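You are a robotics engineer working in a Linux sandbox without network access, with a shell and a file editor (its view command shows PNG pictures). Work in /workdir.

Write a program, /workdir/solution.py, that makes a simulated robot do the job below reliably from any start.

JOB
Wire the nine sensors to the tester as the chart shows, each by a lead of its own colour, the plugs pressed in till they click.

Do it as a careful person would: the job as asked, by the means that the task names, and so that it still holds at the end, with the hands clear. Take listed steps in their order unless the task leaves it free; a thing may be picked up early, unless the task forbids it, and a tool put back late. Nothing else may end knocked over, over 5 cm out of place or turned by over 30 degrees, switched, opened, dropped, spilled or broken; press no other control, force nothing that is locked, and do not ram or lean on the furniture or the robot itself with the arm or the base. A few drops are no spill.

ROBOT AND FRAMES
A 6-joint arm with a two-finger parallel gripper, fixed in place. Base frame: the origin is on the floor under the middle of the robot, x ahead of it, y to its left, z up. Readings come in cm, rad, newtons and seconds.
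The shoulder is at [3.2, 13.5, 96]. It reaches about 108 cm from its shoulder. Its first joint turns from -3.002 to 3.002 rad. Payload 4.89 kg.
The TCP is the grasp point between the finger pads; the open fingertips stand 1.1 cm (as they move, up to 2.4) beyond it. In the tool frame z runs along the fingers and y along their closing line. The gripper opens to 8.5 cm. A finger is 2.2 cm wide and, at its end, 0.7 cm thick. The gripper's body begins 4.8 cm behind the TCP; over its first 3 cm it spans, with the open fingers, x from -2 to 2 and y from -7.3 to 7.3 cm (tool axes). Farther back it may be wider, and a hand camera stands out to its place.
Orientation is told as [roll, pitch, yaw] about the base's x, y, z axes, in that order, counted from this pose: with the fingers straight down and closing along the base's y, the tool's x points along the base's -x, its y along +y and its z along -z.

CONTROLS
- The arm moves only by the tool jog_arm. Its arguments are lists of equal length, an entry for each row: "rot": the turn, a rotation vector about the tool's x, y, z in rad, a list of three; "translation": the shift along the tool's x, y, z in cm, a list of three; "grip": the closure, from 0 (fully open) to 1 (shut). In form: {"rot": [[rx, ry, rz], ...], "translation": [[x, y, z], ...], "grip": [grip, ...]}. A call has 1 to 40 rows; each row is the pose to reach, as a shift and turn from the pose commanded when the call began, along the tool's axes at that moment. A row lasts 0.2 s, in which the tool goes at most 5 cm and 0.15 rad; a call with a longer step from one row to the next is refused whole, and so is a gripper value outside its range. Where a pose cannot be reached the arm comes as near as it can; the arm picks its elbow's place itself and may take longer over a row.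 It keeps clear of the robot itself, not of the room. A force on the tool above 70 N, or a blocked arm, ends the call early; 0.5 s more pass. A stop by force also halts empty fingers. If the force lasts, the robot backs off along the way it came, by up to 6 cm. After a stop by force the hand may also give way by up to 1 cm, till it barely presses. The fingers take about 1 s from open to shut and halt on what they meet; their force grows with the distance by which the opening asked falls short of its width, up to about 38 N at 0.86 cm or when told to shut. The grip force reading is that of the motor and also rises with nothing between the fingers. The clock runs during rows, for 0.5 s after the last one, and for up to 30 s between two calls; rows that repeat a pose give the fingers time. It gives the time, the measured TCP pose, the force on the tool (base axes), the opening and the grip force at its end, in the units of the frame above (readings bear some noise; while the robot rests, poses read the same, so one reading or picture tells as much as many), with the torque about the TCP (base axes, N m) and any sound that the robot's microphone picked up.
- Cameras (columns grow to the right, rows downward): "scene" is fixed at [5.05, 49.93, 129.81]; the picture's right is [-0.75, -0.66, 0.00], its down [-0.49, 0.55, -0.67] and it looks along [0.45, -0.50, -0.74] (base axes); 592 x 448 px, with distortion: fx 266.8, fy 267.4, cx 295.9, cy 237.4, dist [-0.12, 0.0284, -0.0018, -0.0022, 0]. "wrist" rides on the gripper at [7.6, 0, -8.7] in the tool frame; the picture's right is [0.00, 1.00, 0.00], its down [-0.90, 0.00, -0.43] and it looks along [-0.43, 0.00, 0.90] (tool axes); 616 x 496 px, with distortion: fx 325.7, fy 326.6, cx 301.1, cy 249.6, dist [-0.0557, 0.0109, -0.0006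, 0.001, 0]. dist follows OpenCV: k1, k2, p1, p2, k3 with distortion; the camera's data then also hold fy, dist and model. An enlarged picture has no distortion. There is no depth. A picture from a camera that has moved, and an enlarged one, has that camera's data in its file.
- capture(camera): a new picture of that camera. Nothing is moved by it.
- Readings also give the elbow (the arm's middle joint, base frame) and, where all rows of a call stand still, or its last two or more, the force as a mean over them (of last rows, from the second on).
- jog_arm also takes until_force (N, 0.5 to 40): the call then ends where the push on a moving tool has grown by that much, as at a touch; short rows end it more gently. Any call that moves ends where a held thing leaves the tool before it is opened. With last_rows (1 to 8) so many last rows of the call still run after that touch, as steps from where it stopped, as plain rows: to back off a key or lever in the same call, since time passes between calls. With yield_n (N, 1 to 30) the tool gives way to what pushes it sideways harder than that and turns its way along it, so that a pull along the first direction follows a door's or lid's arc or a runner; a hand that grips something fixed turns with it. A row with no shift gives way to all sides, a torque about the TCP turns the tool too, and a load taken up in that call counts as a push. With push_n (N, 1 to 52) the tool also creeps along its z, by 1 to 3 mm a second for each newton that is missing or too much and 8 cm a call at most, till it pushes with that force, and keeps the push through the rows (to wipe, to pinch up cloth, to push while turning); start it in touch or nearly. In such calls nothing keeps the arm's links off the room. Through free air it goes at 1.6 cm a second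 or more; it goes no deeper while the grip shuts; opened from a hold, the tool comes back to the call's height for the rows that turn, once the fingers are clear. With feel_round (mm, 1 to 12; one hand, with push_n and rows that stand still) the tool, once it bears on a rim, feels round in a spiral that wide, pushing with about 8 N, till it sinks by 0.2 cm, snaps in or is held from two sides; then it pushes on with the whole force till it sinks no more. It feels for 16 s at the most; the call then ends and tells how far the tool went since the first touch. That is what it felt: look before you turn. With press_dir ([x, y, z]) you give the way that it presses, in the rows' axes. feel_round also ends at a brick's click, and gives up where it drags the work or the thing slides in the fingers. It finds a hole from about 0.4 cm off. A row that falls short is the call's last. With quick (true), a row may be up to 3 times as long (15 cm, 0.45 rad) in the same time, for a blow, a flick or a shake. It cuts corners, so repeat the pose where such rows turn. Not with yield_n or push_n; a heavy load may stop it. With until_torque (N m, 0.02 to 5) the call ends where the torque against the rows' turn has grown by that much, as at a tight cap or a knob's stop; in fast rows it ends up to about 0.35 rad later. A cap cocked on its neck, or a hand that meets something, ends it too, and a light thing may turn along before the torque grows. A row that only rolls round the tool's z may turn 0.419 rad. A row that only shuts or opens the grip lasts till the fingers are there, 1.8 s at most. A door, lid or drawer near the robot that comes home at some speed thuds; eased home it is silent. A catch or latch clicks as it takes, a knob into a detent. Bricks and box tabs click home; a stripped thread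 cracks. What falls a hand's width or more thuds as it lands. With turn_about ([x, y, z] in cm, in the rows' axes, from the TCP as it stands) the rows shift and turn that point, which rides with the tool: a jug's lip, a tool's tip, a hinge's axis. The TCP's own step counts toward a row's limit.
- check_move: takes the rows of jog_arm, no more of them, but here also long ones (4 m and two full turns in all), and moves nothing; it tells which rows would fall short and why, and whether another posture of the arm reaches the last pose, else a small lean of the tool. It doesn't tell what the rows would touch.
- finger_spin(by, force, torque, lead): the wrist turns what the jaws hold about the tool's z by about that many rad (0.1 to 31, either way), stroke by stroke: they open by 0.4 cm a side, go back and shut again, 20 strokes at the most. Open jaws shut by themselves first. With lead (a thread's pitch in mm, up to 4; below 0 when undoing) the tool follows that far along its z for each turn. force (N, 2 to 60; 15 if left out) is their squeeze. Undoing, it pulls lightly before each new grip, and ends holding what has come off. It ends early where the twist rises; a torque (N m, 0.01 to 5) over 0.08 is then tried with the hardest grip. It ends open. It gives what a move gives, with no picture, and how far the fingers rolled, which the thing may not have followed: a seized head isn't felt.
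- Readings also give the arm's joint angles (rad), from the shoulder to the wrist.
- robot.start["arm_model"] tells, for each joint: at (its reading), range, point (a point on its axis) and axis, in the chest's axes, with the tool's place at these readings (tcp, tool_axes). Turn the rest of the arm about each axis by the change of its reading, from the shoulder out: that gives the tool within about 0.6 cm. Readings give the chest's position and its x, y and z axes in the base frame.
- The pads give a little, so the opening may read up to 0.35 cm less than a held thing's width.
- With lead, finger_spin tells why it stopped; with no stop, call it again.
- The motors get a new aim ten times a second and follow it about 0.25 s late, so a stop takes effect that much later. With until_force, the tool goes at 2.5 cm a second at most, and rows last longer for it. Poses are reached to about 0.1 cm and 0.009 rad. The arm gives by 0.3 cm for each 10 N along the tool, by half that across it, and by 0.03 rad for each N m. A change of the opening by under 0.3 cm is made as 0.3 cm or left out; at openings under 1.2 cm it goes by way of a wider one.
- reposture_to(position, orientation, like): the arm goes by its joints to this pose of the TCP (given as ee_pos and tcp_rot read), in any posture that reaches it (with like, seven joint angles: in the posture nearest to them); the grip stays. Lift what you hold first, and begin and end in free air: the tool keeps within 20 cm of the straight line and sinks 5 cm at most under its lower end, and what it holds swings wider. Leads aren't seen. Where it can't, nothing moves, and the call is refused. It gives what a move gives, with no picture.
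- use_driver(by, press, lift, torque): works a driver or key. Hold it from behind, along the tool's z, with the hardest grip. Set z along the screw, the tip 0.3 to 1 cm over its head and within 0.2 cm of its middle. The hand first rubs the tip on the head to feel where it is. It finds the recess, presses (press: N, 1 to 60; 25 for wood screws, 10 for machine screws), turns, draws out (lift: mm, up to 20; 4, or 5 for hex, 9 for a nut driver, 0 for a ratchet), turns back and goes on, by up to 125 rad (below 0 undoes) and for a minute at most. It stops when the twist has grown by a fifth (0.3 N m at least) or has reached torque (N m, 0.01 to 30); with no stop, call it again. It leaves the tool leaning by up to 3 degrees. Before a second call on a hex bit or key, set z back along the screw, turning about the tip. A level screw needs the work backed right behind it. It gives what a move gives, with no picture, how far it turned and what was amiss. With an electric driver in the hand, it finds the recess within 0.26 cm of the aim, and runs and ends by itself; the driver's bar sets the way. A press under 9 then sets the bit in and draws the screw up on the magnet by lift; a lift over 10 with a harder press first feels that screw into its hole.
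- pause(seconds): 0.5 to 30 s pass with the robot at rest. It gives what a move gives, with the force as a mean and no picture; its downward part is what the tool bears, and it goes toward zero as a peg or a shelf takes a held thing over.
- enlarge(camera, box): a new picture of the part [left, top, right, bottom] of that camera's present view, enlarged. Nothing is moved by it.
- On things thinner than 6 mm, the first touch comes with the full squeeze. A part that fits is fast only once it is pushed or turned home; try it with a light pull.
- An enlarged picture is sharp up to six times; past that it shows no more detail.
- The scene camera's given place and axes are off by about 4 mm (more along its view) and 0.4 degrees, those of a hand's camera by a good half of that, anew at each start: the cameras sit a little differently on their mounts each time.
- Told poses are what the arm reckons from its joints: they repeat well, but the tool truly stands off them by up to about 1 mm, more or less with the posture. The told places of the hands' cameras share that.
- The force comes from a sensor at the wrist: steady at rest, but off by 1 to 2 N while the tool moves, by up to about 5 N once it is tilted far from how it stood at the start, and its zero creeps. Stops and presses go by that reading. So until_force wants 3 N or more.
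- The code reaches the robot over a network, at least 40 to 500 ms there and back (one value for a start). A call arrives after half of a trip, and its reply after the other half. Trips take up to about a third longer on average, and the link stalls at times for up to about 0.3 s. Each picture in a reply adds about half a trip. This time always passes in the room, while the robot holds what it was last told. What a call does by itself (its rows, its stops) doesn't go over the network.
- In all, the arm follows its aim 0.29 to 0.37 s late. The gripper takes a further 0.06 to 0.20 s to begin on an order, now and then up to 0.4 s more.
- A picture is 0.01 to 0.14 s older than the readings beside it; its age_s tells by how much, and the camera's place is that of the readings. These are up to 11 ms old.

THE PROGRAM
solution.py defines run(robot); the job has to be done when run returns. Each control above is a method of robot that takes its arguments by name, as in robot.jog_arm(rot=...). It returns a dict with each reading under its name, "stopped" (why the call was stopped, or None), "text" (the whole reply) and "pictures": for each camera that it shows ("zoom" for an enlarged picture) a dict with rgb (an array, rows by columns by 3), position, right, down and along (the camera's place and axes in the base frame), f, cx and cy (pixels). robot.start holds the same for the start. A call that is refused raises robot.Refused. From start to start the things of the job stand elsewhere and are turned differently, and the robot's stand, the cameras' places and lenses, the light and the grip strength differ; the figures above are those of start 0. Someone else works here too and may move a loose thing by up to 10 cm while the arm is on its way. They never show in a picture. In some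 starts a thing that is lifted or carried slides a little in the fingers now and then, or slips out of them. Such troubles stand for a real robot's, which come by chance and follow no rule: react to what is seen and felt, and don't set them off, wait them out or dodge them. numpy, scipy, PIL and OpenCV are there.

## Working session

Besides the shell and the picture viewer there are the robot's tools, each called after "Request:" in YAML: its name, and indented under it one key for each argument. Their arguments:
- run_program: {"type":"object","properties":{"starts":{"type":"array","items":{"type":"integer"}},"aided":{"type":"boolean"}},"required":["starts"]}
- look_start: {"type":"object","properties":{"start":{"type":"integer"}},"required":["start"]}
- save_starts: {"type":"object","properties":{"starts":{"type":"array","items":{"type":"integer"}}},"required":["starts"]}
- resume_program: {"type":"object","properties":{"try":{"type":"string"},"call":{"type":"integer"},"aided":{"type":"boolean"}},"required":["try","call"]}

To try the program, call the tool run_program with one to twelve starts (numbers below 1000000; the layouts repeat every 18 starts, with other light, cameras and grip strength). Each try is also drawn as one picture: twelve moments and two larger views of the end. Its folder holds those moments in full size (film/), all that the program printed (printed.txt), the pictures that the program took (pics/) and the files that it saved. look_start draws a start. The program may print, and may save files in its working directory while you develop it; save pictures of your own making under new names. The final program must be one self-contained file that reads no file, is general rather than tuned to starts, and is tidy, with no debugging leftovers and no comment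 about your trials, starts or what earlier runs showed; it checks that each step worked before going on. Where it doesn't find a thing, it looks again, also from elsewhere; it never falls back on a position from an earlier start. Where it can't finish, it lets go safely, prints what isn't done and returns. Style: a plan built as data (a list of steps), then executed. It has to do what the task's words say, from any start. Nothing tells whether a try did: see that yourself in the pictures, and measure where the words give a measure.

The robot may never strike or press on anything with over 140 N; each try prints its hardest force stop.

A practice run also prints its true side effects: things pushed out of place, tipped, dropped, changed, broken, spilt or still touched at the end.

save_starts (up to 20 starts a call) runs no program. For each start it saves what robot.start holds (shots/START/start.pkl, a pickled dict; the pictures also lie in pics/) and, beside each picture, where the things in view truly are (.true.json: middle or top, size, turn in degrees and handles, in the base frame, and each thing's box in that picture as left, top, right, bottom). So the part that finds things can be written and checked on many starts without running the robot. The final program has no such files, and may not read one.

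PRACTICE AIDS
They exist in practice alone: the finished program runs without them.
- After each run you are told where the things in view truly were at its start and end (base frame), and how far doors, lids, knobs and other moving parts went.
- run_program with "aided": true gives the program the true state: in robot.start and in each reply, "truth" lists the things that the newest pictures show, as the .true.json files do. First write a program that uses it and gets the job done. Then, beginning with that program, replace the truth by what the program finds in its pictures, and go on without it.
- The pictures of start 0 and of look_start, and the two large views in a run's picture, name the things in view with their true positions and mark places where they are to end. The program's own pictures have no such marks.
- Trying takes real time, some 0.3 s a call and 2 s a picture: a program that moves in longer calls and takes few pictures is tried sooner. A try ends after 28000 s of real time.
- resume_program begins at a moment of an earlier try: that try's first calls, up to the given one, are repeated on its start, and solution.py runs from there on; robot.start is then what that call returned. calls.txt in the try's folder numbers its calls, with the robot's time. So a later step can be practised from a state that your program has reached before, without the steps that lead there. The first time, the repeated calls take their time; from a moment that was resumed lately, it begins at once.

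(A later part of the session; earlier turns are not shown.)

```bash
cd /workdir && cat src/a_head.py src/b_view.py src/c_rack.py
```

```text
"""Wire nine sensors to a tester with patch leads, as the chart behind the tester shows.

The wrist camera surveys the sockets and reads the chart. For each line of the chart the robot then
takes a lead of that colour by one plug, lays the other plug down in front of the sensors, presses the
first into the sensor, picks the second up and presses it into the tester.

Units are cm, rad and N. A pose is a pair (position, rotation matrix) in the base frame.
"""
import itertools
from dataclasses import dataclass

import cv2
import numpy as np
from scipy import ndimage, optimize
from scipy.spatial.transform import Rotation

UP = np.array([0.0, 0.0, 1.0])
TOOL_DOWN = np.diag([-1.0, 1.0, -1.0])

# The things of the job.
COLOURS = ("red", "yellow", "blue")
ROW_COLOURS = {"sensor": COLOURS * 3, "tester": tuple(c for c in COLOURS for _ in range(3))}
ROW_LABELS = {"sensor": "123456789", "tester": "ABCDEFGHJ"}
ROW_HEIGHT = {"sensor": 6.7, "tester": 7.0}      # socket mouths above the bench
EYE_RADIUS = {"sensor": 0.35, "tester": 0.7}     # uncoloured middle of a socket's coloured ring
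PITCH = 4.0
BENCH_Z = 74.0
HALF_BODY = np.array([0.7, 0.7, 1.4])            # a plug's body; its z points to the pin
BODY_ROUNDING = 0.2
PIN = 1.0
BOOT = 1.0
CABLE = 29.0

# The hand.
FINGER_CORNER = np.array([-1.1, 0.0, 2.4])       # the pad's corner that is lowest in a leaning grasp
FULL_OPENING = 8.5


class Trouble(Exception):
    """A step did not work."""


def unit(v):
    v = np.asarray(v, float)
    return v / np.linalg.norm(v, axis=-1, keepdims=True)


def turn(vector):
    return cv2.Rodrigues(np.asarray(vector, float))[0]


def turn_between(a, b):
    """The rotation vector, in the axes of a, that turns a into b."""
    return Rotation.from_matrix(a.T @ b).as_rotvec()


def heading(yaw):
    return np.array([np.cos(yaw), np.sin(yaw), 0.0])


def yaw_of(v):
    return float(np.arctan2(v[1], v[0]))


def wrap(angle):
    return (angle + np.pi) % (2 * np.pi) - np.pi


def tool_axes(yaw, pitch=0.0, roll=0.0):
    return Rotation.from_euler("xyz", [roll, pitch, yaw]).as_matrix() @ TOOL_DOWN


# ---------------------------------------------------------------- pictures

class View:
    """A picture with its camera. mount is the camera's error on its bracket: a shift and a turn."""

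    def __init__(self, picture, mount=np.zeros(6), balance=1.0):
        self.rgb = (picture["rgb"] * balance).astype(np.float32)
        left, _, right = np.linalg.svd(np.array([picture[k] for k in ("right", "down", "along")], float).T)
        self.told = np.array(picture["position"], float), left @ right
        self.focal = np.array([picture["f"], picture.get("fy", picture["f"])], float)
        self.centre = np.array([picture["cx"], picture["cy"]], float)
        self.dist = np.array(picture.get("dist", np.zeros(5)), float)
        self.tints = {}
        self.remount(mount)

    def remount(self, mount):
        position, axes = self.told
        self.position = position + axes @ mount[:3]
        self.axes = axes @ turn(mount[3:])

    def distort(self, q):
        k1, k2, p1, p2, k3 = self.dist
        x, y = q[..., 0], q[..., 1]
        r2 = np.minimum(x * x + y * y, 4.0)
        gain = 1 + r2 * (k1 + r2 * (k2 + r2 * k3))
        return np.stack([x * gain + 2 * p1 * x * y + p2 * (r2 + 2 * x * x),
                         y * gain + 2 * p2 * x * y + p1 * (r2 + 2 * y * y)], -1)

    def pixel(self, points):
        c = (np.asarray(points, float) - self.position) @ self.axes
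        q = np.clip(c[..., :2] / np.maximum(c[..., 2:], 1e-3), -9, 9)
        return self.distort(q) * self.focal + self.centre

    def ray(self, pixels):
        seen = (np.asarray(pixels, float) - self.centre) / self.focal
        q = seen
        for _ in range(8):
            q = q + seen - self.distort(q)
        return unit(np.concatenate([q, np.ones_like(q[..., :1])], -1) @ self.axes.T)

    def at_height(self, pixels, z):
        ray = self.ray(pixels)
        return self.position + ray * (z - self.position[2]) / np.minimum(ray[..., 2:], -1e-3)

    def scale(self, point):
        """Pixels per cm at a point."""
        return self.focal[0] / max((point - self.position) @ self.axes[:, 2], 1.0)

    def shows(self, points, margin=2):
        p = self.pixel(points)
        return np.all((p >= margin) & (p < np.array(self.rgb.shape[1::-1]) - 1 - margin), -1)

    def tint(self, colour):
        """How strongly each pixel has the colour, whatever its brightness: about 0.5 where it has it."""
        if colour not in self.tints:
            self.tints[colour] = tint(cv2.GaussianBlur(self.rgb, (0, 0), 0.6), colour)
        return self.tints[colour]

    def sample(self, image, points):
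        return sample(image, self.pixel(points))


def white_balance(rgb):
    """Channel gains that make the picture's nearly grey parts grey."""
    pixels = rgb.reshape(-1, 3).astype(float)
    top = pixels.max(1)
    greys = pixels[(top > 60) & (top < 240) & (pixels.min(1) > 0.7 * top)]
    return greys.mean() / greys.mean(0) if len(greys) > 1000 else np.ones(3)


def tint(rgb, colour):
    r, g, b = np.moveaxis(np.asarray(rgb, np.float32), -1, 0)
    if colour == "red":
        excess = r - np.maximum(1.3 * g, b)
    elif colour == "yellow":
        excess = np.minimum(np.minimum(r, g) - b, 3 * g - 1.5 * r)
    elif colour == "blue":
        excess = np.minimum(b - r, 1.3 * (b - g))
    else:
        excess = np.minimum(g - r, 2.5 * (g - b))
    return excess / (np.maximum(np.maximum(r, g), b) + 12)


def sample(image, pixels):
    """The image's values between its pixels; zero outside it."""
    at = [pixels[..., 1], pixels[..., 0]]
    if image.ndim == 2:
        return ndimage.map_coordinates(image, at, np.float32, order=1)
    return np.stack([ndimage.map_coordinates(image[..., k], at, np.float32, order=1) for k in range(3)], -1)


def disc(radius):
    size = 2 * max(int(round(radius)), 1) + 1
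    return cv2.getStructuringElement(cv2.MORPH_ELLIPSE, (size, size))


def work_centre(view):
    """Roughly where the coloured things on the green bench are, or None."""
    x, y = np.meshgrid(np.arange(-60, 110, 0.5), np.arange(-110, 110, 0.5), indexing="ij")
    ground = np.stack([x, y, np.full_like(x, BENCH_Z + 1)], -1)
    green = (view.sample(view.tint("green"), ground) > 0.25).astype(np.uint8)
    bench = ndimage.binary_fill_holes(cv2.morphologyEx(green, cv2.MORPH_CLOSE, disc(12)))
    bench &= (np.hypot(x, y) > 35) & (np.hypot(x, y) < 100)
    middles = []
    for colour in COLOURS:
        spots = ground[bench & (view.sample(view.tint(colour), ground) > 0.2)]
        if len(spots) > 10:
            middles.append(np.median(spots, 0))
    return np.mean(middles, 0) if middles else None


# ---------------------------------------------------------------- sockets

@dataclass
class Row:
    """Nine sockets in a line. yaw points across the row, away from the robot."""
    middle: np.ndarray
    yaw: float

    @property
    def axes(self):
        return turn(UP * self.yaw)

    def socket(self, index):
        return self.middle + np.multiply.outer((4 - np.asarray(index)) * PITCH, self.axes[:, 1])

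    def local(self, points):
        return (points - self.middle) @ self.axes


def find_dots(view, radius):
    """Pixels and colours of the coloured discs and rings of about that radius in pixels."""
    dots = []
    for colour, level in itertools.product(COLOURS, (0.3, 0.2, 0.1)):
        mask = view.tint(colour) > level
        holes, _ = ndimage.label(~mask)
        mask |= np.bincount(holes.ravel())[holes] < 2.5 * radius ** 2
        solid = cv2.morphologyEx(mask.astype(np.uint8), cv2.MORPH_OPEN, disc(0.55 * radius))
        _, _, stats, middles = cv2.connectedComponentsWithStats(solid)
        for (_, _, wide, high, area), pixel in zip(stats[1:], middles[1:]):
            is_new = all(np.linalg.norm(pixel - p) > radius for p, _ in dots)
            if is_new and area > 1.3 * radius ** 2 and max(wide, high) < 3.6 * radius:
                dots.append((pixel, colour))
    return dots


def find_line(places, colours, kind):
    """The nine evenly spaced points with a row's colours that fit the most places, or None."""
    fits = np.array([[c == wanted for c in colours] for wanted in ROW_COLOURS[kind]])
    best, best_score = None, 6.0
    for first, last in itertools.product((0, 1, 2), (6, 7, 8)):
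        for a, b in itertools.product(np.flatnonzero(fits[first]), np.flatnonzero(fits[last])):
            pitch = (places[b] - places[a]) / (last - first)
            if 0.7 < np.linalg.norm(pitch) / PITCH < 1.3:
                line = places[a] + np.outer(np.arange(9) - first, pitch)
                gaps = np.where(fits, np.linalg.norm(line[:, None] - places, axis=2), 9).min(1)
                score = np.clip(1 - (gaps / 1.5) ** 2, 0, 1).sum()
                if score > best_score:
                    best, best_score = line, score
    return best


def find_rows(view):
    """The rows of sockets that a view from above shows."""
    dots = find_dots(view, 1.1 * view.scale(view.at_height(view.centre * [1, 0.7], BENCH_Z + 7)))
    rows = {}
    for kind in ROW_COLOURS:
        places = view.at_height(np.reshape([p for p, _ in dots], (-1, 2)), BENCH_Z + ROW_HEIGHT[kind])
        # The chart shows the same patterns, but farther from the robot.
        reach = np.linalg.norm(places[:, :2], axis=1)
        keep = reach < 110
        while (line := find_line(places[keep], [c for (_, c), k in zip(dots, keep) if k], kind)) is not None:
            rows[kind] = Row(line[4], wrap(yaw_of(line[0] - line[8]) - np.pi / 2))
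            keep &= rows[kind].local(places)[:, 0] < -3
    return rows


def eye_pixel(view, place, kind, colour):
    """The exact pixel of the socket that is near a place, from the inner edge of its ring, or None."""
    angles = np.linspace(0, 2 * np.pi, 32, endpoint=False)
    spokes = np.stack([np.cos(angles), np.sin(angles), 0 * angles], 1)
    if not view.shows(place + 1.3 * spokes).all():
        return None
    image, radius = view.tint(colour), EYE_RADIUS[kind]
    steps = np.arange(-1.0, 1.01, 0.1)
    tries = place + np.array([[x, y, 0] for x in steps for y in steps])
    ring = view.sample(image, tries[:, None] + (radius + 0.22) * spokes[::2])
    inside = view.sample(image, tries[:, None] + (radius - 0.22) * spokes[::2])
    place = tries[np.argmax(np.quantile(ring, 0.15, axis=1) - inside.mean(1))]
    radii = np.arange(radius - 0.3, radius + 0.3, 0.01)
    for _ in range(3):
        profile = view.sample(image, place + spokes[:, None] * radii[:, None])
        low, high = np.median(profile[:, :10]), np.median(profile.max(1))
        edge = radii[np.argmax(profile > (low + high) / 2, 1)]
        place = place + 2 * (edge[:, None] * spokes).mean(0)
    if high - low < 0.1 or edge.std() > 0.05 or abs(edge.mean() - radius) > 0.18:
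        return None
    return view.pixel(place)


def socket_sightings(view, rows):
    """(kind, index, pixel) of every socket that the view shows clearly."""
    found = [(kind, index, eye_pixel(view, row.socket(index), kind, colour))
             for kind, row in rows.items() for index, colour in enumerate(ROW_COLOURS[kind])]
    return [sighting for sighting in found if sighting[2] is not None]


def adjust(views, rows):
    """Fit both rows and the camera's mount to the sockets seen from several poses."""
    sightings = [socket_sightings(view, rows) for view in views]
    if any(sum(sum(s[0] == kind for s in seen) >= 3 for seen in sightings) < 3 for kind in rows):
        raise Trouble("the sockets were not seen from enough sides")

    def unpack(x):
        return {kind: Row(x[6 + 4 * k:9 + 4 * k], x[9 + 4 * k]) for k, kind in enumerate(rows)}

    def misses(x):
        sockets = {kind: row.socket(np.arange(9)) for kind, row in unpack(x).items()}
        out = [x[:3] / 0.3, x[3:6] / 0.006]
        for view, seen in zip(views, sightings):
            view.remount(x[:6])
            if seen:
                out.append((view.pixel([sockets[k][i] for k, i, _ in seen]) - [p for _, _, p in seen]).ravel())
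        return np.concatenate(out)

    start = np.concatenate([np.zeros(6)] + [[*row.middle, row.yaw] for row in rows.values()])
    fit = optimize.least_squares(misses, start, loss="soft_l1", x_scale="jac")
    if np.median(np.abs(misses(fit.x))) > 1.5:
        raise Trouble("the views of the sockets do not agree")
    return unpack(fit.x), fit.x[:6]
```

```bash
cd /workdir && cat src/d_chart.py src/e_plugs.py
```

```text
# ---------------------------------------------------------------- the chart

CHART_PITCH = 4.2
CHART_ROW = {"sensor": 0.0, "tester": 11.1}      # the rows of dots, up the sheet
CHART_STUB = 1.8                                 # a line runs this far straight out of its dot
CHART_BOX = np.array([[-21.0, -10.0, -16.0], [21.0, 20.0, 0.0]])     # the sheet and its stand


@dataclass
class Chart:
    """The sheet's frame (x right, y up, z to the reader) and the tester socket of each sensor."""
    origin: np.ndarray
    axes: np.ndarray
    wiring: dict


def locate_chart(view, tester):
    """The frame of the sheet, from its two rows of dots."""
    back, left, _ = tester.axes.T
    front = unit(0.5 * UP - back)
    origin = tester.middle + 15 * back
    dots = find_dots(view, 0.8 * view.scale(origin + 10 * UP))
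    pixels = np.reshape([p for p, _ in dots], (-1, 2))
    rays = view.ray(pixels)
    places = view.position + rays * ((origin - view.position) @ front / (rays @ front))[:, None]
    colours = [c if place[2] > BENCH_Z + 5 else None for (_, c), place in zip(dots, places)]
    drawn, seen = [], []
    for kind, height in CHART_ROW.items():
        line = find_line(places, colours, kind)
        if line is None:
            raise Trouble(f"the chart's {kind} dots were not found")
        for index, point in enumerate(line):
            gaps = np.linalg.norm(places - point, axis=1)
            if gaps.min() < 1.2:
                drawn.append([(index - 4) * CHART_PITCH, height, 0.0])
                seen.append(pixels[gaps.argmin()])
    axes = np.stack([-left, np.cross(left, front), front], 1)
    fit = optimize.least_squares(
        lambda x: (view.pixel(origin + x[:3] + drawn @ (axes @ turn(x[3:])).T) - seen).ravel(),
        np.zeros(6), loss="soft_l1", x_scale="jac")
    return origin + fit.x[:3], axes @ turn(fit.x[3:])


def read_chart(view, tester):
    """Follow the coloured lines from the sensors' dots to the tester's."""
    origin, axes = locate_chart(view, tester)

    def inked(sensor, socket):
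        line = np.linspace([(sensor - 4) * CHART_PITCH, CHART_ROW["sensor"] + CHART_STUB, 0],
                           [(socket - 4) * CHART_PITCH, CHART_ROW["tester"] - CHART_STUB, 0], 60)
        band = line[:, None] + np.outer([-0.2, -0.1, 0, 0.1, 0.2], unit(np.cross(line[-1] - line[0], UP)))
        image = view.tint(ROW_COLOURS["sensor"][sensor])
        return np.mean(view.sample(image, origin + band @ axes.T).max(1) > 0.12)

    cover = np.array([[inked(sensor, socket) for socket in range(9)] for sensor in range(9)])
    wiring = dict(enumerate(cover.argmax(1).tolist()))
    if cover.max(1).min() < 0.6 or len(set(wiring.values())) < 9:
        raise Trouble("the chart's lines could not be followed")
    return Chart(origin, axes, wiring)


# ---------------------------------------------------------------- plugs

CORE_CORNERS = np.array(list(itertools.product((-1, 1), repeat=3))) * (HALF_BODY - BODY_ROUNDING)
FINGER_ROW = 0.03      # the fingers hide the wrist picture below this slope from its axis


@dataclass
class Plug:
    """A plug's body: z points to the pin, y along the line on which fingers close on it."""
    colour: str
    centre: np.ndarray
    axes: np.ndarray

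    @property
    def way(self):
        return self.axes[:, 2]

    @property
    def tip(self):
        return self.centre + (HALF_BODY[2] + PIN) * self.way

    @property
    def tail(self):
        return self.centre - (HALF_BODY[2] + BOOT) * self.way

    def carried(self, pose):
        """The plug, given in the tool's frame, in the base frame."""
        return Plug(self.colour, pose[0] + pose[1] @ self.centre, pose[1] @ self.axes)

    def seen_from(self, pose):
        """The plug, given in the base frame, in the tool's frame."""
        return Plug(self.colour, (self.centre - pose[0]) @ pose[1], pose[1].T @ self.axes)


def lying_plug(colour, place, yaw):
    way = heading(yaw)
    return Plug(colour, np.array([*place[:2], BENCH_Z + HALF_BODY[0]]), np.stack([UP, np.cross(way, UP), way], 1))


def above_fingers(view, points, margin=25):
    c = (points - view.position) @ view.axes
    return view.shows(points, margin) & (c[..., 1] < FINGER_ROW * c[..., 2])


def spot_plugs(view, in_sight):
    """Plugs on the bench: thick coloured bodies with a black boot. in_sight tells which places count."""
    yaws = np.linspace(-np.pi, np.pi, 48, endpoint=False)
    ways = np.array([heading(yaw) for yaw in yaws])
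    sides = np.cross(ways, UP)
    light = view.rgb.max(2)
    green = view.tint("green") > 0.25
    dark = np.clip(1.4 - 2.2 * light / (np.median(light[green]) if green.any() else 150), 0, 1)
    found = []
    for colour in COLOURS:
        member = np.clip(view.tint(colour) / 0.2 - 0.5, 0, 1)
        depth = cv2.distanceTransform((member > 0.5).astype(np.uint8), cv2.DIST_L2, 5)
        rows, columns = np.nonzero(depth > 2.5)
        places = view.at_height(np.stack([columns, rows], 1), BENCH_Z + HALF_BODY[0])
        thick = depth[rows, columns] * ((places - view.position) @ view.axes[:, 2]) / view.focal[0]
        places = np.unique(np.round(places[thick > 0.5] / [0.2, 0.2, 0.1]), axis=0) * [0.2, 0.2, 0.1]
        places = places[in_sight(view, places)]

        def probe(image, along, across):
            offsets = np.array([a * ways + b * sides for a in along for b in across])
            return view.sample(image, places[:, None] + offsets[:, None])

        if not len(places):
            continue
        body = probe(member, (-1.2, -0.6, 0, 0.6, 1.2), (-0.5, 0.5)).mean(0)
        boot = probe(dark * (1 - member), (-1.8, -2.0, -2.2), (0,))
        cord = probe(member, (-2.8,), (-0.1, 0.1)).max(0)
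        pin = probe(np.maximum(member, dark), (1.9, 2.3, 2.8), (-0.4, 0, 0.4)).mean(0)
        flanks = probe(np.maximum(member, dark), (-2.1,), (-0.75, 0.75)).mean(0)
        beside = probe(member, (-0.8, 0.8), (-1.05, 1.05)).mean(0)
        score = 2 * body + (boot.max(0) + boot.mean(0)) / 2 + 0.4 * cord - 0.6 * pin - 0.4 * flanks - 0.4 * beside
        on_bench = probe(green.astype(np.float32), (2.0, 3.0), (0,)).mean((0, 2)) > 0.2
        score[(body < 0.75) | (boot.max(0) < 0.3) | ~on_bench[:, None]] = 0
        while score.max() > 2.0:
            at, way = np.unravel_index(score.argmax(), score.shape)
            found.append(lying_plug(colour, places[at], yaws[way]))
            offsets = places - places[at]
            score[(np.abs(offsets @ ways[way]) < 2.2) & (np.abs(offsets @ sides[way]) < 1.2)] = 0
    return found


def outline_edges(view, plug, reach):
    """Points on the body's outline, its outward normals there, and the pixels where the colour ends."""
    corners = view.pixel(plug.centre + CORE_CORNERS @ plug.axes.T)
    scale = view.scale(plug.centre)
    hull = cv2.convexHull(corners.astype(np.float32), returnPoints=False).ravel()
    points, normals = [], []
    for a, b in zip(hull, np.roll(hull, -1)):
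        side = corners[b] - corners[a]
        count = int(np.linalg.norm(side) / scale / 0.15)
        for share in (np.arange(count) + 0.5) / max(count, 1):
            points.append(CORE_CORNERS[a] + share * (CORE_CORNERS[b] - CORE_CORNERS[a]))
            normals.append(unit([side[1], -side[0]]))
    points, normals = np.reshape(points, (-1, 3)), np.reshape(normals, (-1, 2))
    steps = (BODY_ROUNDING + np.linspace(-reach, reach, 41)) * scale
    base = view.pixel(plug.centre + points @ plug.axes.T)
    profile = sample(view.rgb, base[:, None] + normals[:, None] * steps[:, None])
    inside, outside = profile[:, :6].mean(1), profile[:, -6:].mean(1)
    member = tint(profile, plug.colour) > np.clip(tint((inside + outside) / 2, plug.colour), 0.05, 0.3)[:, None]
    edge = np.argmax(np.cumsum(2.0 * member - 1, 1), 1)
    good = member.any(1) & (edge < len(steps) - 2)
    pixels = base + normals * (steps[edge] + (steps[1] - steps[0]) / 2)[:, None]
    return points[good], normals[good], pixels[good], len(points)


def fit_plug(views, plug, slack, reaches=(0.7, 0.4, 0.2)):
    """Fit the body to its outline in the views; also gives the share of the outline that matches.

    slack is how far the plug may be off along and about its own axes."""
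    def moved(x):
        return Plug(plug.colour, plug.centre + plug.axes @ x[:3], plug.axes @ turn(x[3:]))

    def misses(x):
        body, out = moved(x), []
        for view, (points, normals, pixels, _) in zip(views, edges):
            gaps = np.sum((pixels - view.pixel(body.centre + points @ body.axes.T)) * normals, 1)
            out.append(gaps / view.scale(body.centre) - BODY_ROUNDING)
        return np.concatenate(out)

    x, stiffness = np.zeros(6), np.diag(np.asarray(slack, float) ** -2)
    for reach in reaches:
        edges = [outline_edges(view, moved(x), reach) for view in views]
        for _ in range(4):
            gaps = misses(x)
            slopes = np.stack([(misses(x + 1e-4 * e) - gaps) / 1e-4 for e in np.eye(6)], 1)
            weighted = slopes.T / (1 + (gaps / (reach / 4)) ** 2) / 0.1 ** 2
            x = x - np.linalg.solve(weighted @ slopes + stiffness, weighted @ gaps + stiffness @ x)
    return moved(x), np.sum(np.abs(misses(x)) < 0.12) / max(sum(e[3] for e in edges), 1)


FLAT_SLACK = (0.02, 2.0, 2.0, 1.0, 0.01, 0.01)
LOOSE_SLACK = (0.5, 2.0, 2.0, 1.0, 0.12, 0.12)
```

```bash
cd /workdir && cat src/f_arm.py src/g_cell.py
```

```text
# ---------------------------------------------------------------- the arm

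class Linkage:
    """Where the arm's wrist and elbow are for a pose of the tool, in the posture that it starts in."""

    def __init__(self, reading):
        model = reading["arm_model"]
        point = np.array(model["point"]) + reading["chest position"]
        side = np.array(model["axis"][1])
        self.base = point[0]
        self.wrist_offset = (point[5] - point[0]) @ side
        self.upper_arm = np.linalg.norm(np.cross(point[3] - point[1], side))
        self.forearm = np.linalg.norm(np.cross(point[4] - point[3], side))
        self.wrist_link = abs((point[6] - point[5]) @ model["axis"][5])
        self.tool_link = abs((np.add(model["tcp"], reading["chest position"]) - point[5]) @ model["axis"][6])
        self.spin_limit = model["range"][6][1]

    def solve(self, pose):
        """(points along the wrist and forearm, angle of the last joint), or None if out of reach."""
        position, axes = pose
        wrist = position - self.tool_link * axes[:, 2]
        radius = np.linalg.norm((wrist - self.base)[:2])
        if radius < self.wrist_offset + 14:
            return None
        out = heading(yaw_of(wrist - self.base) - np.arcsin(self.wrist_offset / radius))
        side = np.cross(UP, out)
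        if abs(side @ axes[:, 2]) > 0.95:
            return None
        back = unit(np.cross(side, axes[:, 2]))
        bend = wrist + self.wrist_link * back
        end = bend - self.wrist_offset * side
        span = np.linalg.norm(end - self.base)
        spin = -np.arctan2(back @ axes[:, 1], back @ axes[:, 0])
        if not 22 < span < self.upper_arm + self.forearm - 1.0 or abs(spin) > self.spin_limit - 0.1:
            return None
        along = (end - self.base) / span
        share = (span ** 2 + self.upper_arm ** 2 - self.forearm ** 2) / (2 * span)
        elbow = self.base + share * along + np.sqrt(self.upper_arm ** 2 - share ** 2) * np.cross(along, side)
        return np.array([wrist, (wrist + bend) / 2, bend, (bend + end) / 2, end, (3 * end + elbow) / 4]), spin


def tool_angles(pose):
    """Yaw, pitch and roll, with the yaw counted on from the arm's own bearing so that it never wraps."""
    roll, pitch, yaw = Rotation.from_matrix(pose[1] @ TOOL_DOWN).as_euler("xyz")
    bearing = yaw_of(pose[0]) - 0.2
    return np.array([bearing + wrap(yaw - bearing), pitch, roll])


def between(poses, step=4.5, swing=0.14):
    """Rows from just after the first pose through the others, at most step and swing apart."""
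    rows = []
    for start, goal in zip(poses, poses[1:]):
        angles = tool_angles(start)
        shift, spin = goal[0] - start[0], tool_angles(goal) - angles
        count = max(1, int(np.ceil(max(np.linalg.norm(shift) / step, np.linalg.norm(spin) / swing))))
        rows += [(start[0] + shift * k / count, tool_axes(*(angles + spin * k / count))) for k in range(1, count + 1)]
    return rows


class Arm:
    """The robot's controls, in base-frame poses."""

    def __init__(self, robot):
        self.robot = robot
        self.mount = np.zeros(6)
        self.balance = white_balance(robot.start["pictures"]["wrist"]["rgb"])
        self.sounds = []
        self.note(robot.start)
        self.aim = self.pose
        self.opening = min(self.width, FULL_OPENING)

    def note(self, reading):
        self.reading = reading
        roll, pitch, yaw = reading["tcp_rot"]
        self.pose = np.array(reading["ee_pos"], float), tool_axes(yaw, pitch, roll)
        self.force = np.array(reading["ft_force"], float)
        self.width = reading["width"]
        if reading.get("heard"):
            self.sounds.append(str(reading["heard"]))

    def jog(self, poses, **options):
        """One call with a row for each pose. Tells whether it ran to its end."""
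        position, axes = self.aim
        grip = float(np.clip(1 - self.opening / FULL_OPENING, 0, 1))
        self.note(self.robot.jog_arm(rot=[turn_between(axes, r).tolist() for _, r in poses],
                                     translation=[((p - position) @ axes).tolist() for p, _ in poses],
                                     grip=[grip] * len(poses), **options))
        lag, twist = self.pose[0] - poses[-1][0], turn_between(poses[-1][1], self.pose[1])
        if self.reading["stopped"]:
            self.aim = self.pose
        elif np.linalg.norm(poses[-1][0] - position) > 3:
            self.aim = poses[-1][0] + lag / 3, poses[-1][1] @ turn(twist / 3)
        else:
            self.aim = poses[-1]
        return not self.reading["stopped"]

    def move(self, *goals, step=4.5, swing=0.14, **options):
        """Go through the poses on straight lines. Tells whether it got to the last one."""
        poses = between((self.aim, *goals), step, swing)
        return all(self.jog(poses[k:k + 40], **options) for k in range(0, len(poses), 40))

    def shift(self, offset, **options):
        return self.move((self.aim[0] + offset, self.aim[1]), **options)

    def set_opening(self, opening):
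        self.opening = opening
        self.jog([self.aim])

    def look(self):
        return View(self.robot.capture(camera="wrist")["pictures"]["wrist"], self.mount, self.balance)

    def look_closely(self, point, size=200):
        """An enlarged wrist picture about a point."""
        start = self.robot.start
        roll, pitch, yaw = start["tcp_rot"]
        in_tool = (point - self.pose[0]) @ self.pose[1]
        middle = View(start["pictures"]["wrist"]).pixel(start["ee_pos"] + tool_axes(yaw, pitch, roll) @ in_tool)
        half = np.array([0.5, 0.4]) * size
        box = [int(edge) for edge in (*(middle - half), *(middle + half))]
        return View(self.robot.enlarge(camera="wrist", box=box)["pictures"]["zoom"], self.mount, self.balance)


# ---------------------------------------------------------------- what is where

CELL = 0.15            # the bench map's grain
ROW_BOX = {"sensor": np.array([[-2.5, -21.0, -7.0], [2.5, 21.0, -4.0]]),
           "tester": np.array([[-3.3, -20.0, -7.0], [3.3, 20.0, 0.0]])}
SENSORS_BOX = np.array([[-1.3, -17.3, -7.0], [1.3, 17.3, 0.0]])
LINK_RADII = np.array([5.8, 4.5, 5.8, 4.5, 5.8, 4.5])


def hand_spheres(opening):
    """The hand as spheres (x, y, z, radius) in the tool frame: its finger ends, and the rest."""
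    ends, rest = [], []
    for side in (-1, 1):
        ends += [(x, side * (opening / 2 + 0.35), z, 0.35) for x in (-0.8, 0, 0.8) for z in (2.1, 1.3, 0.5)]
        ends += [(0, side * (opening / 2 + 0.7), z, 0.7) for z in (1.2, 0.3, -0.6)]
        rest += [(0, side * y, z, r) for y, z, r in ((opening / 2 + 1.6, -2.4, 1.5), (opening / 4 + 3.6, -4.6, 1.4),
                                                     (5.4, -7.0, 1.3), (1.8, -5.5, 2.0), (2.2, -8.0, 2.0))]
        rest += [(x, side * 0.9, z, 0.6) for x, z in ((-4.95, -8.45), (-4.95, -11.5), (8.4, -8.6), (7.0, -9.3))]
        rest += [(x, side * 1.5, -10.2, 1.0) for x in (-2.5, 2.5)]
    rest += [(0, 0, z, 3.9) for z in (-12.5, -15, -17.5, -20)] + [(8.2, 0, -10, 1.6), (5.3, 0, -11.3, 1.0)]
    return np.array(ends), np.array(rest)


def box_distance(points, box):
    out = np.maximum(box[0] - points, points - box[1])
    return np.linalg.norm(np.maximum(out, 0), axis=-1) + np.minimum(out.max(-1), 0)


class Bench:
    """The rack, the chart, the plugs that are in, and a map of the loose leads."""

    def __init__(self, linkage, rows, chart):
        self.linkage, self.rows, self.chart = linkage, rows, chart
        self.frame = rows["sensor"]
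        self.seated = {}
        self.loose = []
        self.corner = np.array([-36.0, -66.0])
        back, left = np.meshgrid(np.arange(-36, 34, CELL), np.arange(-66, 66, CELL), indexing="ij")
        self.ground = self.place(back, left, 0.3)
        self.paint = np.zeros(back.shape, np.uint8)
        self.top = np.zeros(back.shape, np.uint8)

    def place(self, back, left, height):
        """The point that far behind and left of the middle sensor, and that high above the bench."""
        local = np.broadcast_arrays(back, left, height + BENCH_Z - self.frame.middle[2])
        return self.frame.middle + np.stack(local, -1) @ self.frame.axes.T

    def cells(self, points):
        index = np.round((self.frame.local(points)[..., :2] - self.corner) / CELL).astype(int)
        return tuple(np.moveaxis(np.clip(index, 0, np.array(self.top.shape) - 1), -1, 0))

    def distance(self, points):
        """From each point to the nearest thing that stands on the bench."""
        sheet = (points - self.chart.origin) @ self.chart.axes
        gaps = [box_distance(row.local(points), ROW_BOX[kind]) for kind, row in self.rows.items()]
        gaps += [box_distance(self.frame.local(points), SENSORS_BOX), box_distance(sheet, CHART_BOX)]
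        gaps += [box_distance(points - plug.centre, np.outer([-1.4, 2.2], UP)) - 0.8 for plug in self.seated.values()]
        return np.min(gaps, 0)

    def clearance(self, pose, opening, fingers=True):
        """The least gap between the robot and the bench or what stands on it; negative if out of reach."""
        links = self.linkage.solve(pose)
        if links is None:
            return -99.0
        ends, rest = hand_spheres(opening)
        spheres = np.vstack([ends, rest]) if fingers else rest
        points = np.vstack([pose[0] + spheres[:, :3] @ pose[1].T, links[0]])
        gaps = np.minimum(self.distance(points), points[:, 2] - BENCH_Z)
        return float(np.min(gaps - np.concatenate([spheres[:, 3], LINK_RADII])))

    def in_sight(self, view, points):
        """Which points on the bench a view shows steeply, and not behind the fingers, rack or chart."""
        slope = (view.position - points) / (view.position - points)[..., 2:]
        seen = above_fingers(view, points) & (np.linalg.norm(slope, axis=-1) < 1.45)
        for height in (0, 3, 6, 9, 12) if self.seated else (0, 3, 6):
            back, left, _ = np.moveaxis(self.frame.local(points + height * slope), -1, 0)
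            seen &= (back < -1.6) | (np.abs(left) > 18)
        sheet, eye = (points - self.chart.origin) @ self.chart.axes, (view.position - self.chart.origin) @ self.chart.axes
        across = eye[0] + (sheet[..., 0] - eye[0]) * eye[2] / np.maximum(eye[2] - sheet[..., 2], 1e-3)
        return seen & ((sheet[..., 2] > 0) | (np.abs(across) > CHART_BOX[1, 0]))

    def update(self, view):
        """Replace what is known of the part of the bench that a view shows."""
        seen = self.in_sight(view, self.ground)
        pixels = view.pixel(self.ground[seen])
        green = np.zeros_like(self.top)
        green[seen] = sample(view.tint("green"), pixels) > 0.3
        known = cv2.findNonZero(self.top | cv2.morphologyEx(green, cv2.MORPH_OPEN, disc(5)))
        if known is not None:
            cv2.fillConvexPoly(self.top, cv2.convexHull(known), 1)
        tints = np.array([sample(view.tint(colour), pixels) for colour in COLOURS])
        self.paint[seen] = np.where(tints.max(0) > 0.1, tints.argmax(0) + 1, 0)
        fits = [fit_plug([view], plug, FLAT_SLACK) for plug in spot_plugs(view, self.in_sight)]
        fresh = [plug for plug, match in fits if match > 0.5]
        self.loose = fresh + [old for old in self.loose
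                              if not self.in_sight(view, np.array([old.tip, old.tail])).all()
                              and all(np.linalg.norm(old.centre - new.centre) > 1.2 for new in fresh)]

    def lead_of(self, plug):
        """The map's cells that hang together with a plug, and the plugs among them."""
        mask = (self.paint == COLOURS.index(plug.colour) + 1).astype(np.uint8)
        kin = [other for other in self.loose if other.colour == plug.colour]
        for other in kin + [plug]:
            ends = [tuple(int(i) for i in self.cells(p)[::-1]) for p in (other.centre, other.tail - 0.4 * other.way)]
            cv2.line(mask, *ends, 1, 4)
        parts = cv2.connectedComponents(mask)[1]
        lead = parts == parts[self.cells(plug.centre)]
        return lead, [other for other in kin if lead[self.cells(other.centre)]]

    def room(self, without):
        """For each cell, the distance to the nearest lead or edge, with some cells taken as cleared."""
        cleared = cv2.dilate(without.astype(np.uint8), disc(3)) > 0
        free = (self.top > 0) & ((self.paint == 0) | cleared)
        return cv2.distanceTransform(free.astype(np.uint8), cv2.DIST_L2, 5) * CELL

    def route(self, start, goal, opening):
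        """Poses that lead from start to goal well clear of everything."""
        wanted = min(2.5, self.clearance(start, opening), self.clearance(goal, opening)) - 0.15
        ways = [[goal]]
        for inward, rise in itertools.product((1.0, 0.85), (0, 5, 10, 16, 24)):
            level = max(start[0][2], goal[0][2]) + rise
            ways.append([(np.array([*(inward * p[:2]), level]), axes) for p, axes in (start, goal)] + [goal])
        for way in ways:
            if all(self.clearance(pose, opening) >= max(wanted, -0.5) for pose in between([start, *way], 3, 0.2)):
                return way
        raise Trouble("no free way for the arm")
```

```bash
cd /workdir && cat src/h_choose.py src/i_job.py dev/log.py dev/tail.py dev/env.py dev/mont.py
```

```text
# ---------------------------------------------------------------- choosing poses

CAMERA = np.array([7.6, 0.0, -8.7])
SIGHT = unit([-0.12, 0.0, 1.0])      # the middle of the wrist picture's part that the fingers leave free
GRASP_OPENING = 2.6
LEANS = np.radians([60, 55, 50, 45, 40])
HANG = 25.5                          # from a held plug's centre down to the tip of the hanging one
LOOP = 3.5                           # a cable comes down this far beside the upright plug that it leaves


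def viewpoint(target, distance, yaw, pitch=0.1):
    axes = tool_axes(yaw, pitch)
    return target - axes @ (CAMERA + distance * SIGHT), axes


def grasp_pose(plug, lean):
    """The hand leans back over the cable, so that a quarter turn about the fingers sets the plug upright."""
    dip = np.arcsin(-plug.way[2])
    axes = tool_axes(yaw_of(-plug.way), min(lean - dip, LEANS[0]))
    corner = plug.centre - 0.3 * plug.way - 0.48 * unit(UP - plug.way * plug.way[2])
    corner[2] = max(corner[2], BENCH_Z + 0.22)
    return corner - axes @ FINGER_CORNER, axes


def lean_of(held):
    return float(np.arctan2(held.way[2], held.way[0]))


def upright_pose(held, tip, yaw):
    """The pose that sets a held plug upright with its tip at a place; the cable leaves toward yaw."""
    axes = tool_axes(yaw, lean_of(held) - np.pi / 2)
    return tip - axes @ held.tip, axes


def choose_lean(bench, plug, leans=LEANS):
    """(cost, lean) of the best way to grasp a loose plug, or None."""
    others = [other for other in bench.loose if np.linalg.norm(other.centre - plug.centre) > 1.0]
    spheres = np.vstack(hand_spheres(GRASP_OPENING))
    options = []
    for lean in leans:
        position, axes = grasp_pose(plug, lean)
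        gap = min(bench.clearance((position + rise * UP, axes), GRASP_OPENING, fingers=False) for rise in (0, 4, 8))
        points = position + spheres[:, :3] @ axes.T
        if gap > 0.6 and np.min(bench.distance(points) - spheres[:, 3]) > 0.1:
            crowd = [box_distance((points - o.centre) @ o.axes, [-HALF_BODY, HALF_BODY]) - spheres[:, 3] for o in others]
            squeeze = max(0.0, 0.2 - np.min(crowd, initial=1.0))
            options.append((8 * (LEANS[0] - lean) + 2 * max(0.0, 1.4 - gap) + 25 * squeeze, lean))
    return min(options, default=None)


def choose_yaw(bench, held, socket, wish):
    """(cost, yaw) for pressing a held plug into a socket, with the cable leaving toward wish if it can."""
    arches = np.reshape([plug.tail + 1.2 * UP for plug in bench.seated.values()], (-1, 3))
    spheres = np.vstack(hand_spheres(GRASP_OPENING))
    options = []
    for yaw in bench.frame.yaw + np.radians(np.arange(-180, 180, 15)):
        position, axes = upright_pose(held, socket - PIN * UP, yaw)
        gap = min(bench.clearance((position + rise * UP, axes), GRASP_OPENING, fingers=False) for rise in (0, 8))
        if gap > 0.4:
            points = position + spheres[:, :3] @ axes.T
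            near = (np.linalg.norm(arches[:, None] - points, axis=2) - spheres[:, 3]).min(1)
            cost = abs(wrap(yaw - wish)) + np.sum(np.maximum(0, 2.0 - near)) * 0.5 + max(0.0, 2.0 - gap)
            options.append((cost, yaw))
    return min(options, default=None)


def choose_lane(bench, sensor, socket, room):
    """(cost, plug) for where the free plug is to lie while the first goes into a sensor."""
    left = (4 - sensor) * PITCH
    options = []
    for side, back, along in itertools.product((-1, 1), (-9.5, -11, -12.5, -14), (4, 6, 8, 10, 12)):
        if not 12 < np.hypot(back, along - 2.4) < 15.2:
            continue
        way = side * bench.frame.axes[:, 1]
        plug = lying_plug(ROW_COLOURS["sensor"][sensor], bench.place(back, left + side * along, 0), yaw_of(way))
        track = room[bench.cells(plug.centre + np.outer(np.arange(-4, 7), way))]
        cost = np.mean(np.maximum(0, 4.5 - track) ** 2) + 0.2 * abs(back + 11) + 0.1 * abs(along - 10)
        options.append((cost + (side != np.sign(sensor - socket)), plug))
    return min(options, key=lambda option: option[0])


# ---------------------------------------------------------------- the job

class Job:
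    def __init__(self, robot):
        self.arm = Arm(robot)
        self.linkage = Linkage(robot.start)
        self.bench = None
        self.held = None

    def travel(self, goal, **options):
        arm = self.arm
        if not arm.move(*self.bench.route(arm.aim, goal, max(arm.opening, arm.width)), **options):
            raise Trouble(f"a move ended early: {arm.reading['stopped']}")

    def look_at(self, target, distance, yaw):
        """Look down at a place on the bench and bring the map up to date."""
        poses = [viewpoint(target, distance + more, y, pitch)
                 for more in (0, 6) for y in (yaw, yaw_of(target)) for pitch in (0.1, -0.15, -0.4)]
        pose = next((p for p in poses if self.bench.clearance(p, self.arm.opening) > 3), None)
        if pose is None:
            raise Trouble("no place to look from")
        self.travel(pose)
        view = self.arm.look()
        self.bench.update(view)
        return view

    def survey(self):
        arm = self.arm
        centre = work_centre(View(arm.robot.start["pictures"]["scene"]))
        arm.move(viewpoint(centre + 6 * UP, 42, yaw_of(centre), 0))
        views = [arm.look()]
        rows = find_rows(views[0])
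        row = rows["sensor"]
        back, left, _ = row.axes.T
        for target, distance, yaw, pitch in ((row.middle + 3 * back - 6 * left, 29, -1.0, 0.0),
                                             (row.middle + 22 * back + 5 * UP, 42, 0.0, -0.6),
                                             (row.middle + 3 * back + 6 * left, 29, 1.0, 0.0)):
            arm.move(viewpoint(target, distance, row.yaw + yaw, pitch))
            views.append(arm.look())
        self.bench = bench = Bench(self.linkage, rows, read_chart(views[2], rows["tester"]))
        for back, left in ((0, 31), (-12, 0), (0, -31)):
            self.travel(viewpoint(bench.place(back, left, 0), 46, row.yaw, 0.0))
            views.append(arm.look())
        rows, arm.mount = adjust(views, rows)
        self.bench = bench = Bench(self.linkage, rows, read_chart(views[2], rows["tester"]))
        for view in views[:1] + views[4:]:
            bench.update(view)
        say("survey", rows, arm.mount, bench.chart.wiring, [sum(p.colour == c for p in bench.loose) for c in COLOURS])

    def choose_lead(self):
        bench, options = self.bench, []
        for plug in bench.loose:
            grasp = choose_lean(bench, plug)
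            if grasp is None:
                continue
            lead, plugs = bench.lead_of(plug)
            room = bench.room(lead if len(plugs) <= 2 else np.zeros_like(lead))
            back, left, _ = bench.frame.local(bench.ground[lead]).T
            in_the_way = np.mean((back < -5) & (back > -18) & (np.abs(left) < 26))
            for sensor, socket in bench.chart.wiring.items():
                if ROW_COLOURS["sensor"][sensor] == plug.colour and ("sensor", sensor) not in bench.seated:
                    cost, lane = choose_lane(bench, sensor, socket, room)
                    options.append((cost + grasp[0] + 3 * (len(plugs) != 2) - 4 * in_the_way, plug, sensor, lane))
        if not options:
            raise Trouble("no lead can be taken")
        return min(options, key=lambda option: option[0])[1:]

    def pick(self, plug, views=()):
        arm, bench = self.arm, self.bench
        grasp = choose_lean(bench, plug)
        if grasp is None:
            raise Trouble("the hand cannot get at the plug")
        position, axes = grasp_pose(plug, grasp[1])
        arm.opening = GRASP_OPENING
        self.travel((position + 3.5 * UP, axes))
        view = arm.look()
        seen, match = fit_plug([*views, view], plug, LOOSE_SLACK if views else FLAT_SLACK)
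        say("pick", plug.colour, bench.frame.local(seen.centre), "moved", seen.centre - plug.centre, "way", seen.way, "match", match, "lean", np.degrees(grasp[1]), grasp[0])
        if match < 0.5:
            raise Trouble("the plug is not where it was")
        pose = grasp_pose(seen, grasp[1])
        arm.move((pose[0] + 1.6 * UP, pose[1]), pose, until_force=6)
        arm.set_opening(0.0)
        if not 1.15 < arm.width < 1.6:
            raise Trouble("the fingers did not close on a plug")
        self.held = seen.seen_from(arm.pose)
        self.inspect()

    def inspect(self, also=None):
        arm = self.arm
        lean = lean_of(self.held)
        way = np.array([np.cos(lean), 0, np.sin(lean)])
        side = np.array([0, 1.0, 0])
        plug = Plug(self.held.colour, self.held.centre * [1, 0, 1], np.stack([np.cross(side, way), side, way], 1)).carried(arm.pose)
        view = arm.look_closely(plug.centre + 0.7 * plug.way, 220)
        seen, match = fit_plug([view], plug, (0.02, 0.1, 1.0, 0.01, 0.01, 0.005), (0.4, 0.2, 0.1))
        self.held = seen.seen_from(arm.pose)
        say("  held", self.held.centre, np.degrees(lean_of(self.held)).round(1), "match", round(match, 2), "width", arm.width)
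        return view

    def lay(self, lane, socket):
        """Lift the lead clear, trail its free plug into the lane, and bring the held one over a socket."""
        arm, bench = self.arm, self.bench
        choice = choose_yaw(bench, self.held, socket, yaw_of(lane.tail - socket))
        if choice is None:
            raise Trouble("no room for the hand at the socket")
        yaw = choice[1]

        def hanging(place, height):
            tip = np.array([*place[:2], BENCH_Z + height - HALF_BODY[2] - PIN]) - LOOP * heading(yaw)
            return upright_pose(self.held, tip, yaw)

        here = self.held.carried(arm.pose).centre
        back, left, _ = bench.frame.local(here)
        lane_back = bench.frame.local(lane.centre)[0]
        touchdown = lane.tip + 3 * lane.way
        way = [(arm.aim[0] + 10 * UP, arm.aim[1]),
               hanging(bench.place(back + np.clip(lane_back - back, -8, 8), left, 0), HANG + 4),
               hanging(bench.place(lane_back, left, 0), HANG + 4),
               hanging(touchdown + lane.way, HANG + 4)]
        down = [hanging(touchdown - 4 * lane.way, HANG - 3), hanging(lane.tail - 15.5 * lane.way, 15),
                upright_pose(self.held, socket + 6 * UP, yaw), upright_pose(self.held, socket + 1.2 * UP, yaw)]
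        say("  lay", bench.frame.local(lane.centre), lane.way, "yaw", np.degrees(yaw).round(), round(choice[0], 2), "clear", min(bench.clearance(p, 1.4) for p in between(way + down[:-1])))
        if not (arm.move(*way, step=4) and arm.move(*down, step=2.5)):
            raise Trouble(f"a move ended early: {arm.reading['stopped']}")
        return yaw

    def carry(self, anchor, socket):
        """Bring the second plug of a lead over the sensors to its socket."""
        arm, bench = self.arm, self.bench
        start = tool_angles(arm.aim)[0]
        choice = choose_yaw(bench, self.held, socket, bench.frame.yaw + np.sign(wrap(start - bench.frame.yaw)) * 2.6)
        if choice is None:
            raise Trouble("no room for the hand at the socket")
        yaw = choice[1]
        here = self.held.carried(arm.pose).centre
        over = here + 0.35 * (anchor - here)
        way = [(arm.aim[0] + 4 * UP, arm.aim[1]), upright_pose(self.held, np.array([*over[:2], socket[2] + 7]), yaw),
               upright_pose(self.held, socket + 6 * UP, yaw), upright_pose(self.held, socket + 1.2 * UP, yaw)]
        say("  carry yaw", np.degrees(yaw).round(), round(choice[0], 2), "clear", min(bench.clearance(p, 1.4) for p in between(way[:-1])))
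        if not arm.move(*way, step=3):
            raise Trouble(f"a move ended early: {arm.reading['stopped']}")
        return yaw

    def press(self, kind, index, yaw):
        arm, bench = self.arm, self.bench
        socket = bench.rows[kind].socket(index)
        view = self.inspect()
        pixel = eye_pixel(view, socket, kind, self.held.colour)
        if pixel is not None:
            say("  eye", view.at_height(pixel, socket[2]) - socket)
        arm.sounds.clear()

        def offset():
            return self.held.carried(arm.pose).tip - socket

        arm.shift(0.3 * UP - offset())
        say("  above", offset())
        zero = arm.force
        aim = arm.aim[0] - offset()
        arm.move((aim + 0.2 * UP, arm.aim[1]), (aim - 1.3 * UP, arm.aim[1]), step=0.25, until_force=5)
        say("  touch", offset(), arm.force - zero, arm.sounds)
        if not arm.sounds and offset()[2] < -0.3:
            arm.shift(-(PIN + offset()[2] + 1.2) * UP, step=0.25, until_force=30)
            say("  push", offset(), arm.force - zero, arm.sounds)
        if not arm.sounds:
            arm.jog([arm.aim] * 5, push_n=30, feel_round=4, press_dir=(-UP @ arm.aim[1]).tolist())
            say("  feel", offset(), arm.force - zero, arm.sounds, arm.reading["stopped"])
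        if not arm.sounds:
            self.inspect()
            raise Trouble("no click")
        bench.seated[kind, index] = self.held.carried(arm.pose)
        self.held = None
        arm.set_opening(2.3)
        arm.move((arm.pose[0] - 2 * arm.pose[1][:, 2], arm.aim[1]), (arm.pose[0] - 2 * arm.pose[1][:, 2] + 6 * UP, arm.aim[1]), step=2.5)

    def wire(self):
        bench = self.bench
        plug, sensor, lane = self.choose_lead()
        index = bench.chart.wiring[sensor]
        say("WIRE", sensor + 1, ROW_LABELS["tester"][index])
        self.pick(plug)
        anchor = bench.rows["sensor"].socket(sensor)
        self.press("sensor", sensor, self.lay(lane, anchor))
        view = self.look_at(lane.centre, 28, bench.frame.yaw + 0.5 * wrap(yaw_of(-lane.way) - bench.frame.yaw))
        mate = min((p for p in bench.loose if p.colour == plug.colour), key=lambda p: np.linalg.norm(p.centre - lane.centre))
        say("  mate off", (mate.centre - lane.centre) @ lane.axes, np.degrees(wrap(yaw_of(mate.way) - yaw_of(lane.way))).round())
        self.pick(mate, [view])
        bench.loose = [p for p in bench.loose if p is not mate]
        self.press("tester", index, self.carry(anchor, bench.rows["tester"].socket(index)))
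        self.look_at(bench.place(0, 0, 0), 40, bench.frame.yaw)
        if not bench.in_sight(self.arm.look(), plug.centre):
            self.look_at(plug.centre, 36, bench.frame.yaw)




import pickle as _pickle, time as _time
np.set_printoptions(precision=2, suppress=True, linewidth=200)
class Logged:
    def __init__(s, robot):
        s.r = robot; s.start = robot.start; s.Refused = robot.Refused; s.n = 0
        s.f = open('log.pkl', 'wb'); s.t0 = _time.time(); s.dump('start', {}, robot.start)
    def dump(s, name, k, o):
        o = dict(o)
        o['pictures'] = {c: {a: (b if a != 'rgb' else None) for a, b in p.items()} for c, p in (o.get('pictures') or {}).items()}
        _pickle.dump((s.n, name, k, o, _time.time() - s.t0), s.f); s.f.flush()
    def __getattr__(s, name):
        def call(**k):
            o = getattr(s.r, name)(**k); s.n += 1; s.dump(name, k, o); return o
        return call
_R = [None]
def say(*a):
    r = _R[0]
    with open('say.txt', 'a') as f:
        print('%4d %5.0f %5.0f' % (r.n, _J[0].arm.reading['clock'], _time.time() - r.t0), *a, file=f)
_J = [None]
def run(robot):
    import traceback
    robot = _R[0] = Logged(robot)
    job = _J[0] = Job(robot)
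    try:
        job.survey()
        for _ in range(9):
            job.wire()
            if _time.time() - robot.t0 > 1500: break
    except Exception:
        say(traceback.format_exc())
        job.arm.look()
import pickle,time,glob,json,sys,os
exec(''.join(open(f).read() for f in sorted(glob.glob('/workdir/src/*.py'))))
np.set_printoptions(precision=2,suppress=True,linewidth=200)
sys.path.insert(0,'/workdir/dev')
from mont import mont
def pic(f):
    p=json.load(open(f[:-4]+'.json')); p['rgb']=cv2.imread(f)[...,::-1].copy(); return p
def log(d):
    out=[]; f=open(d+'/log.pkl','rb')
    while True:
        try: out.append(pickle.load(f))
        except Exception: return out
def wrists(d,mount=np.zeros(6)):
    P=[pic(f) for f in sorted(glob.glob(d+'/pics/*_wrist.png'))]
    b=white_balance(P[0]['rgb']); return [View(p,mount,b) for p in P[1:]]
def bgr(v): return np.ascontiguousarray(np.clip(v.rgb,0,255).astype(np.uint8)[...,::-1])
def ip(p): return tuple(int(round(x)) for x in p)
def drawplug(im,v,p,col=(255,255,255),k=1):
    C=np.array(list(itertools.product((-1,1),repeat=3)))*HALF_BODY
    q=v.pixel(p.centre+C@p.axes.T)*k+(k-1)/2
    for i in range(8):
        for b in (1,2,4):
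            if not i&b: cv2.line(im,ip(q[i]),ip(q[i|b]),col,1,cv2.LINE_AA)
    cv2.line(im,ip(v.pixel(p.centre)*k),ip(v.pixel(p.tip)*k),(255,0,255),1)
import sys, cv2, numpy as np
def mont(files,out,cols=3,w=616,h=496):
    ims=[]
    for f in files:
        im=cv2.imread(f) if isinstance(f,str) else f
        s=min(w/im.shape[1],h/im.shape[0])
        im=cv2.resize(im,None,fx=s,fy=s,interpolation=cv2.INTER_AREA if s<1 else cv2.INTER_CUBIC)
        c=np.zeros((h,w,3),np.uint8); c[:min(h,im.shape[0]),:min(w,im.shape[1])]=im[:h,:w]
        if isinstance(f,str): cv2.putText(c,f.split('/')[-1][:-4],(5,16),0,0.5,(255,0,255),1)
        ims.append(c)
    while len(ims)%cols: ims.append(np.zeros((h,w,3),np.uint8))
    cv2.imwrite(out,np.vstack([np.hstack(ims[i:i+cols]) for i in range(0,len(ims),cols)]))
if __name__=='__main__':
    cols=int(sys.argv[1]); w=int(sys.argv[2])
    mont(sys.argv[3:],'/workdir/tmp/m.png',cols,w,int(w*496/616))
```

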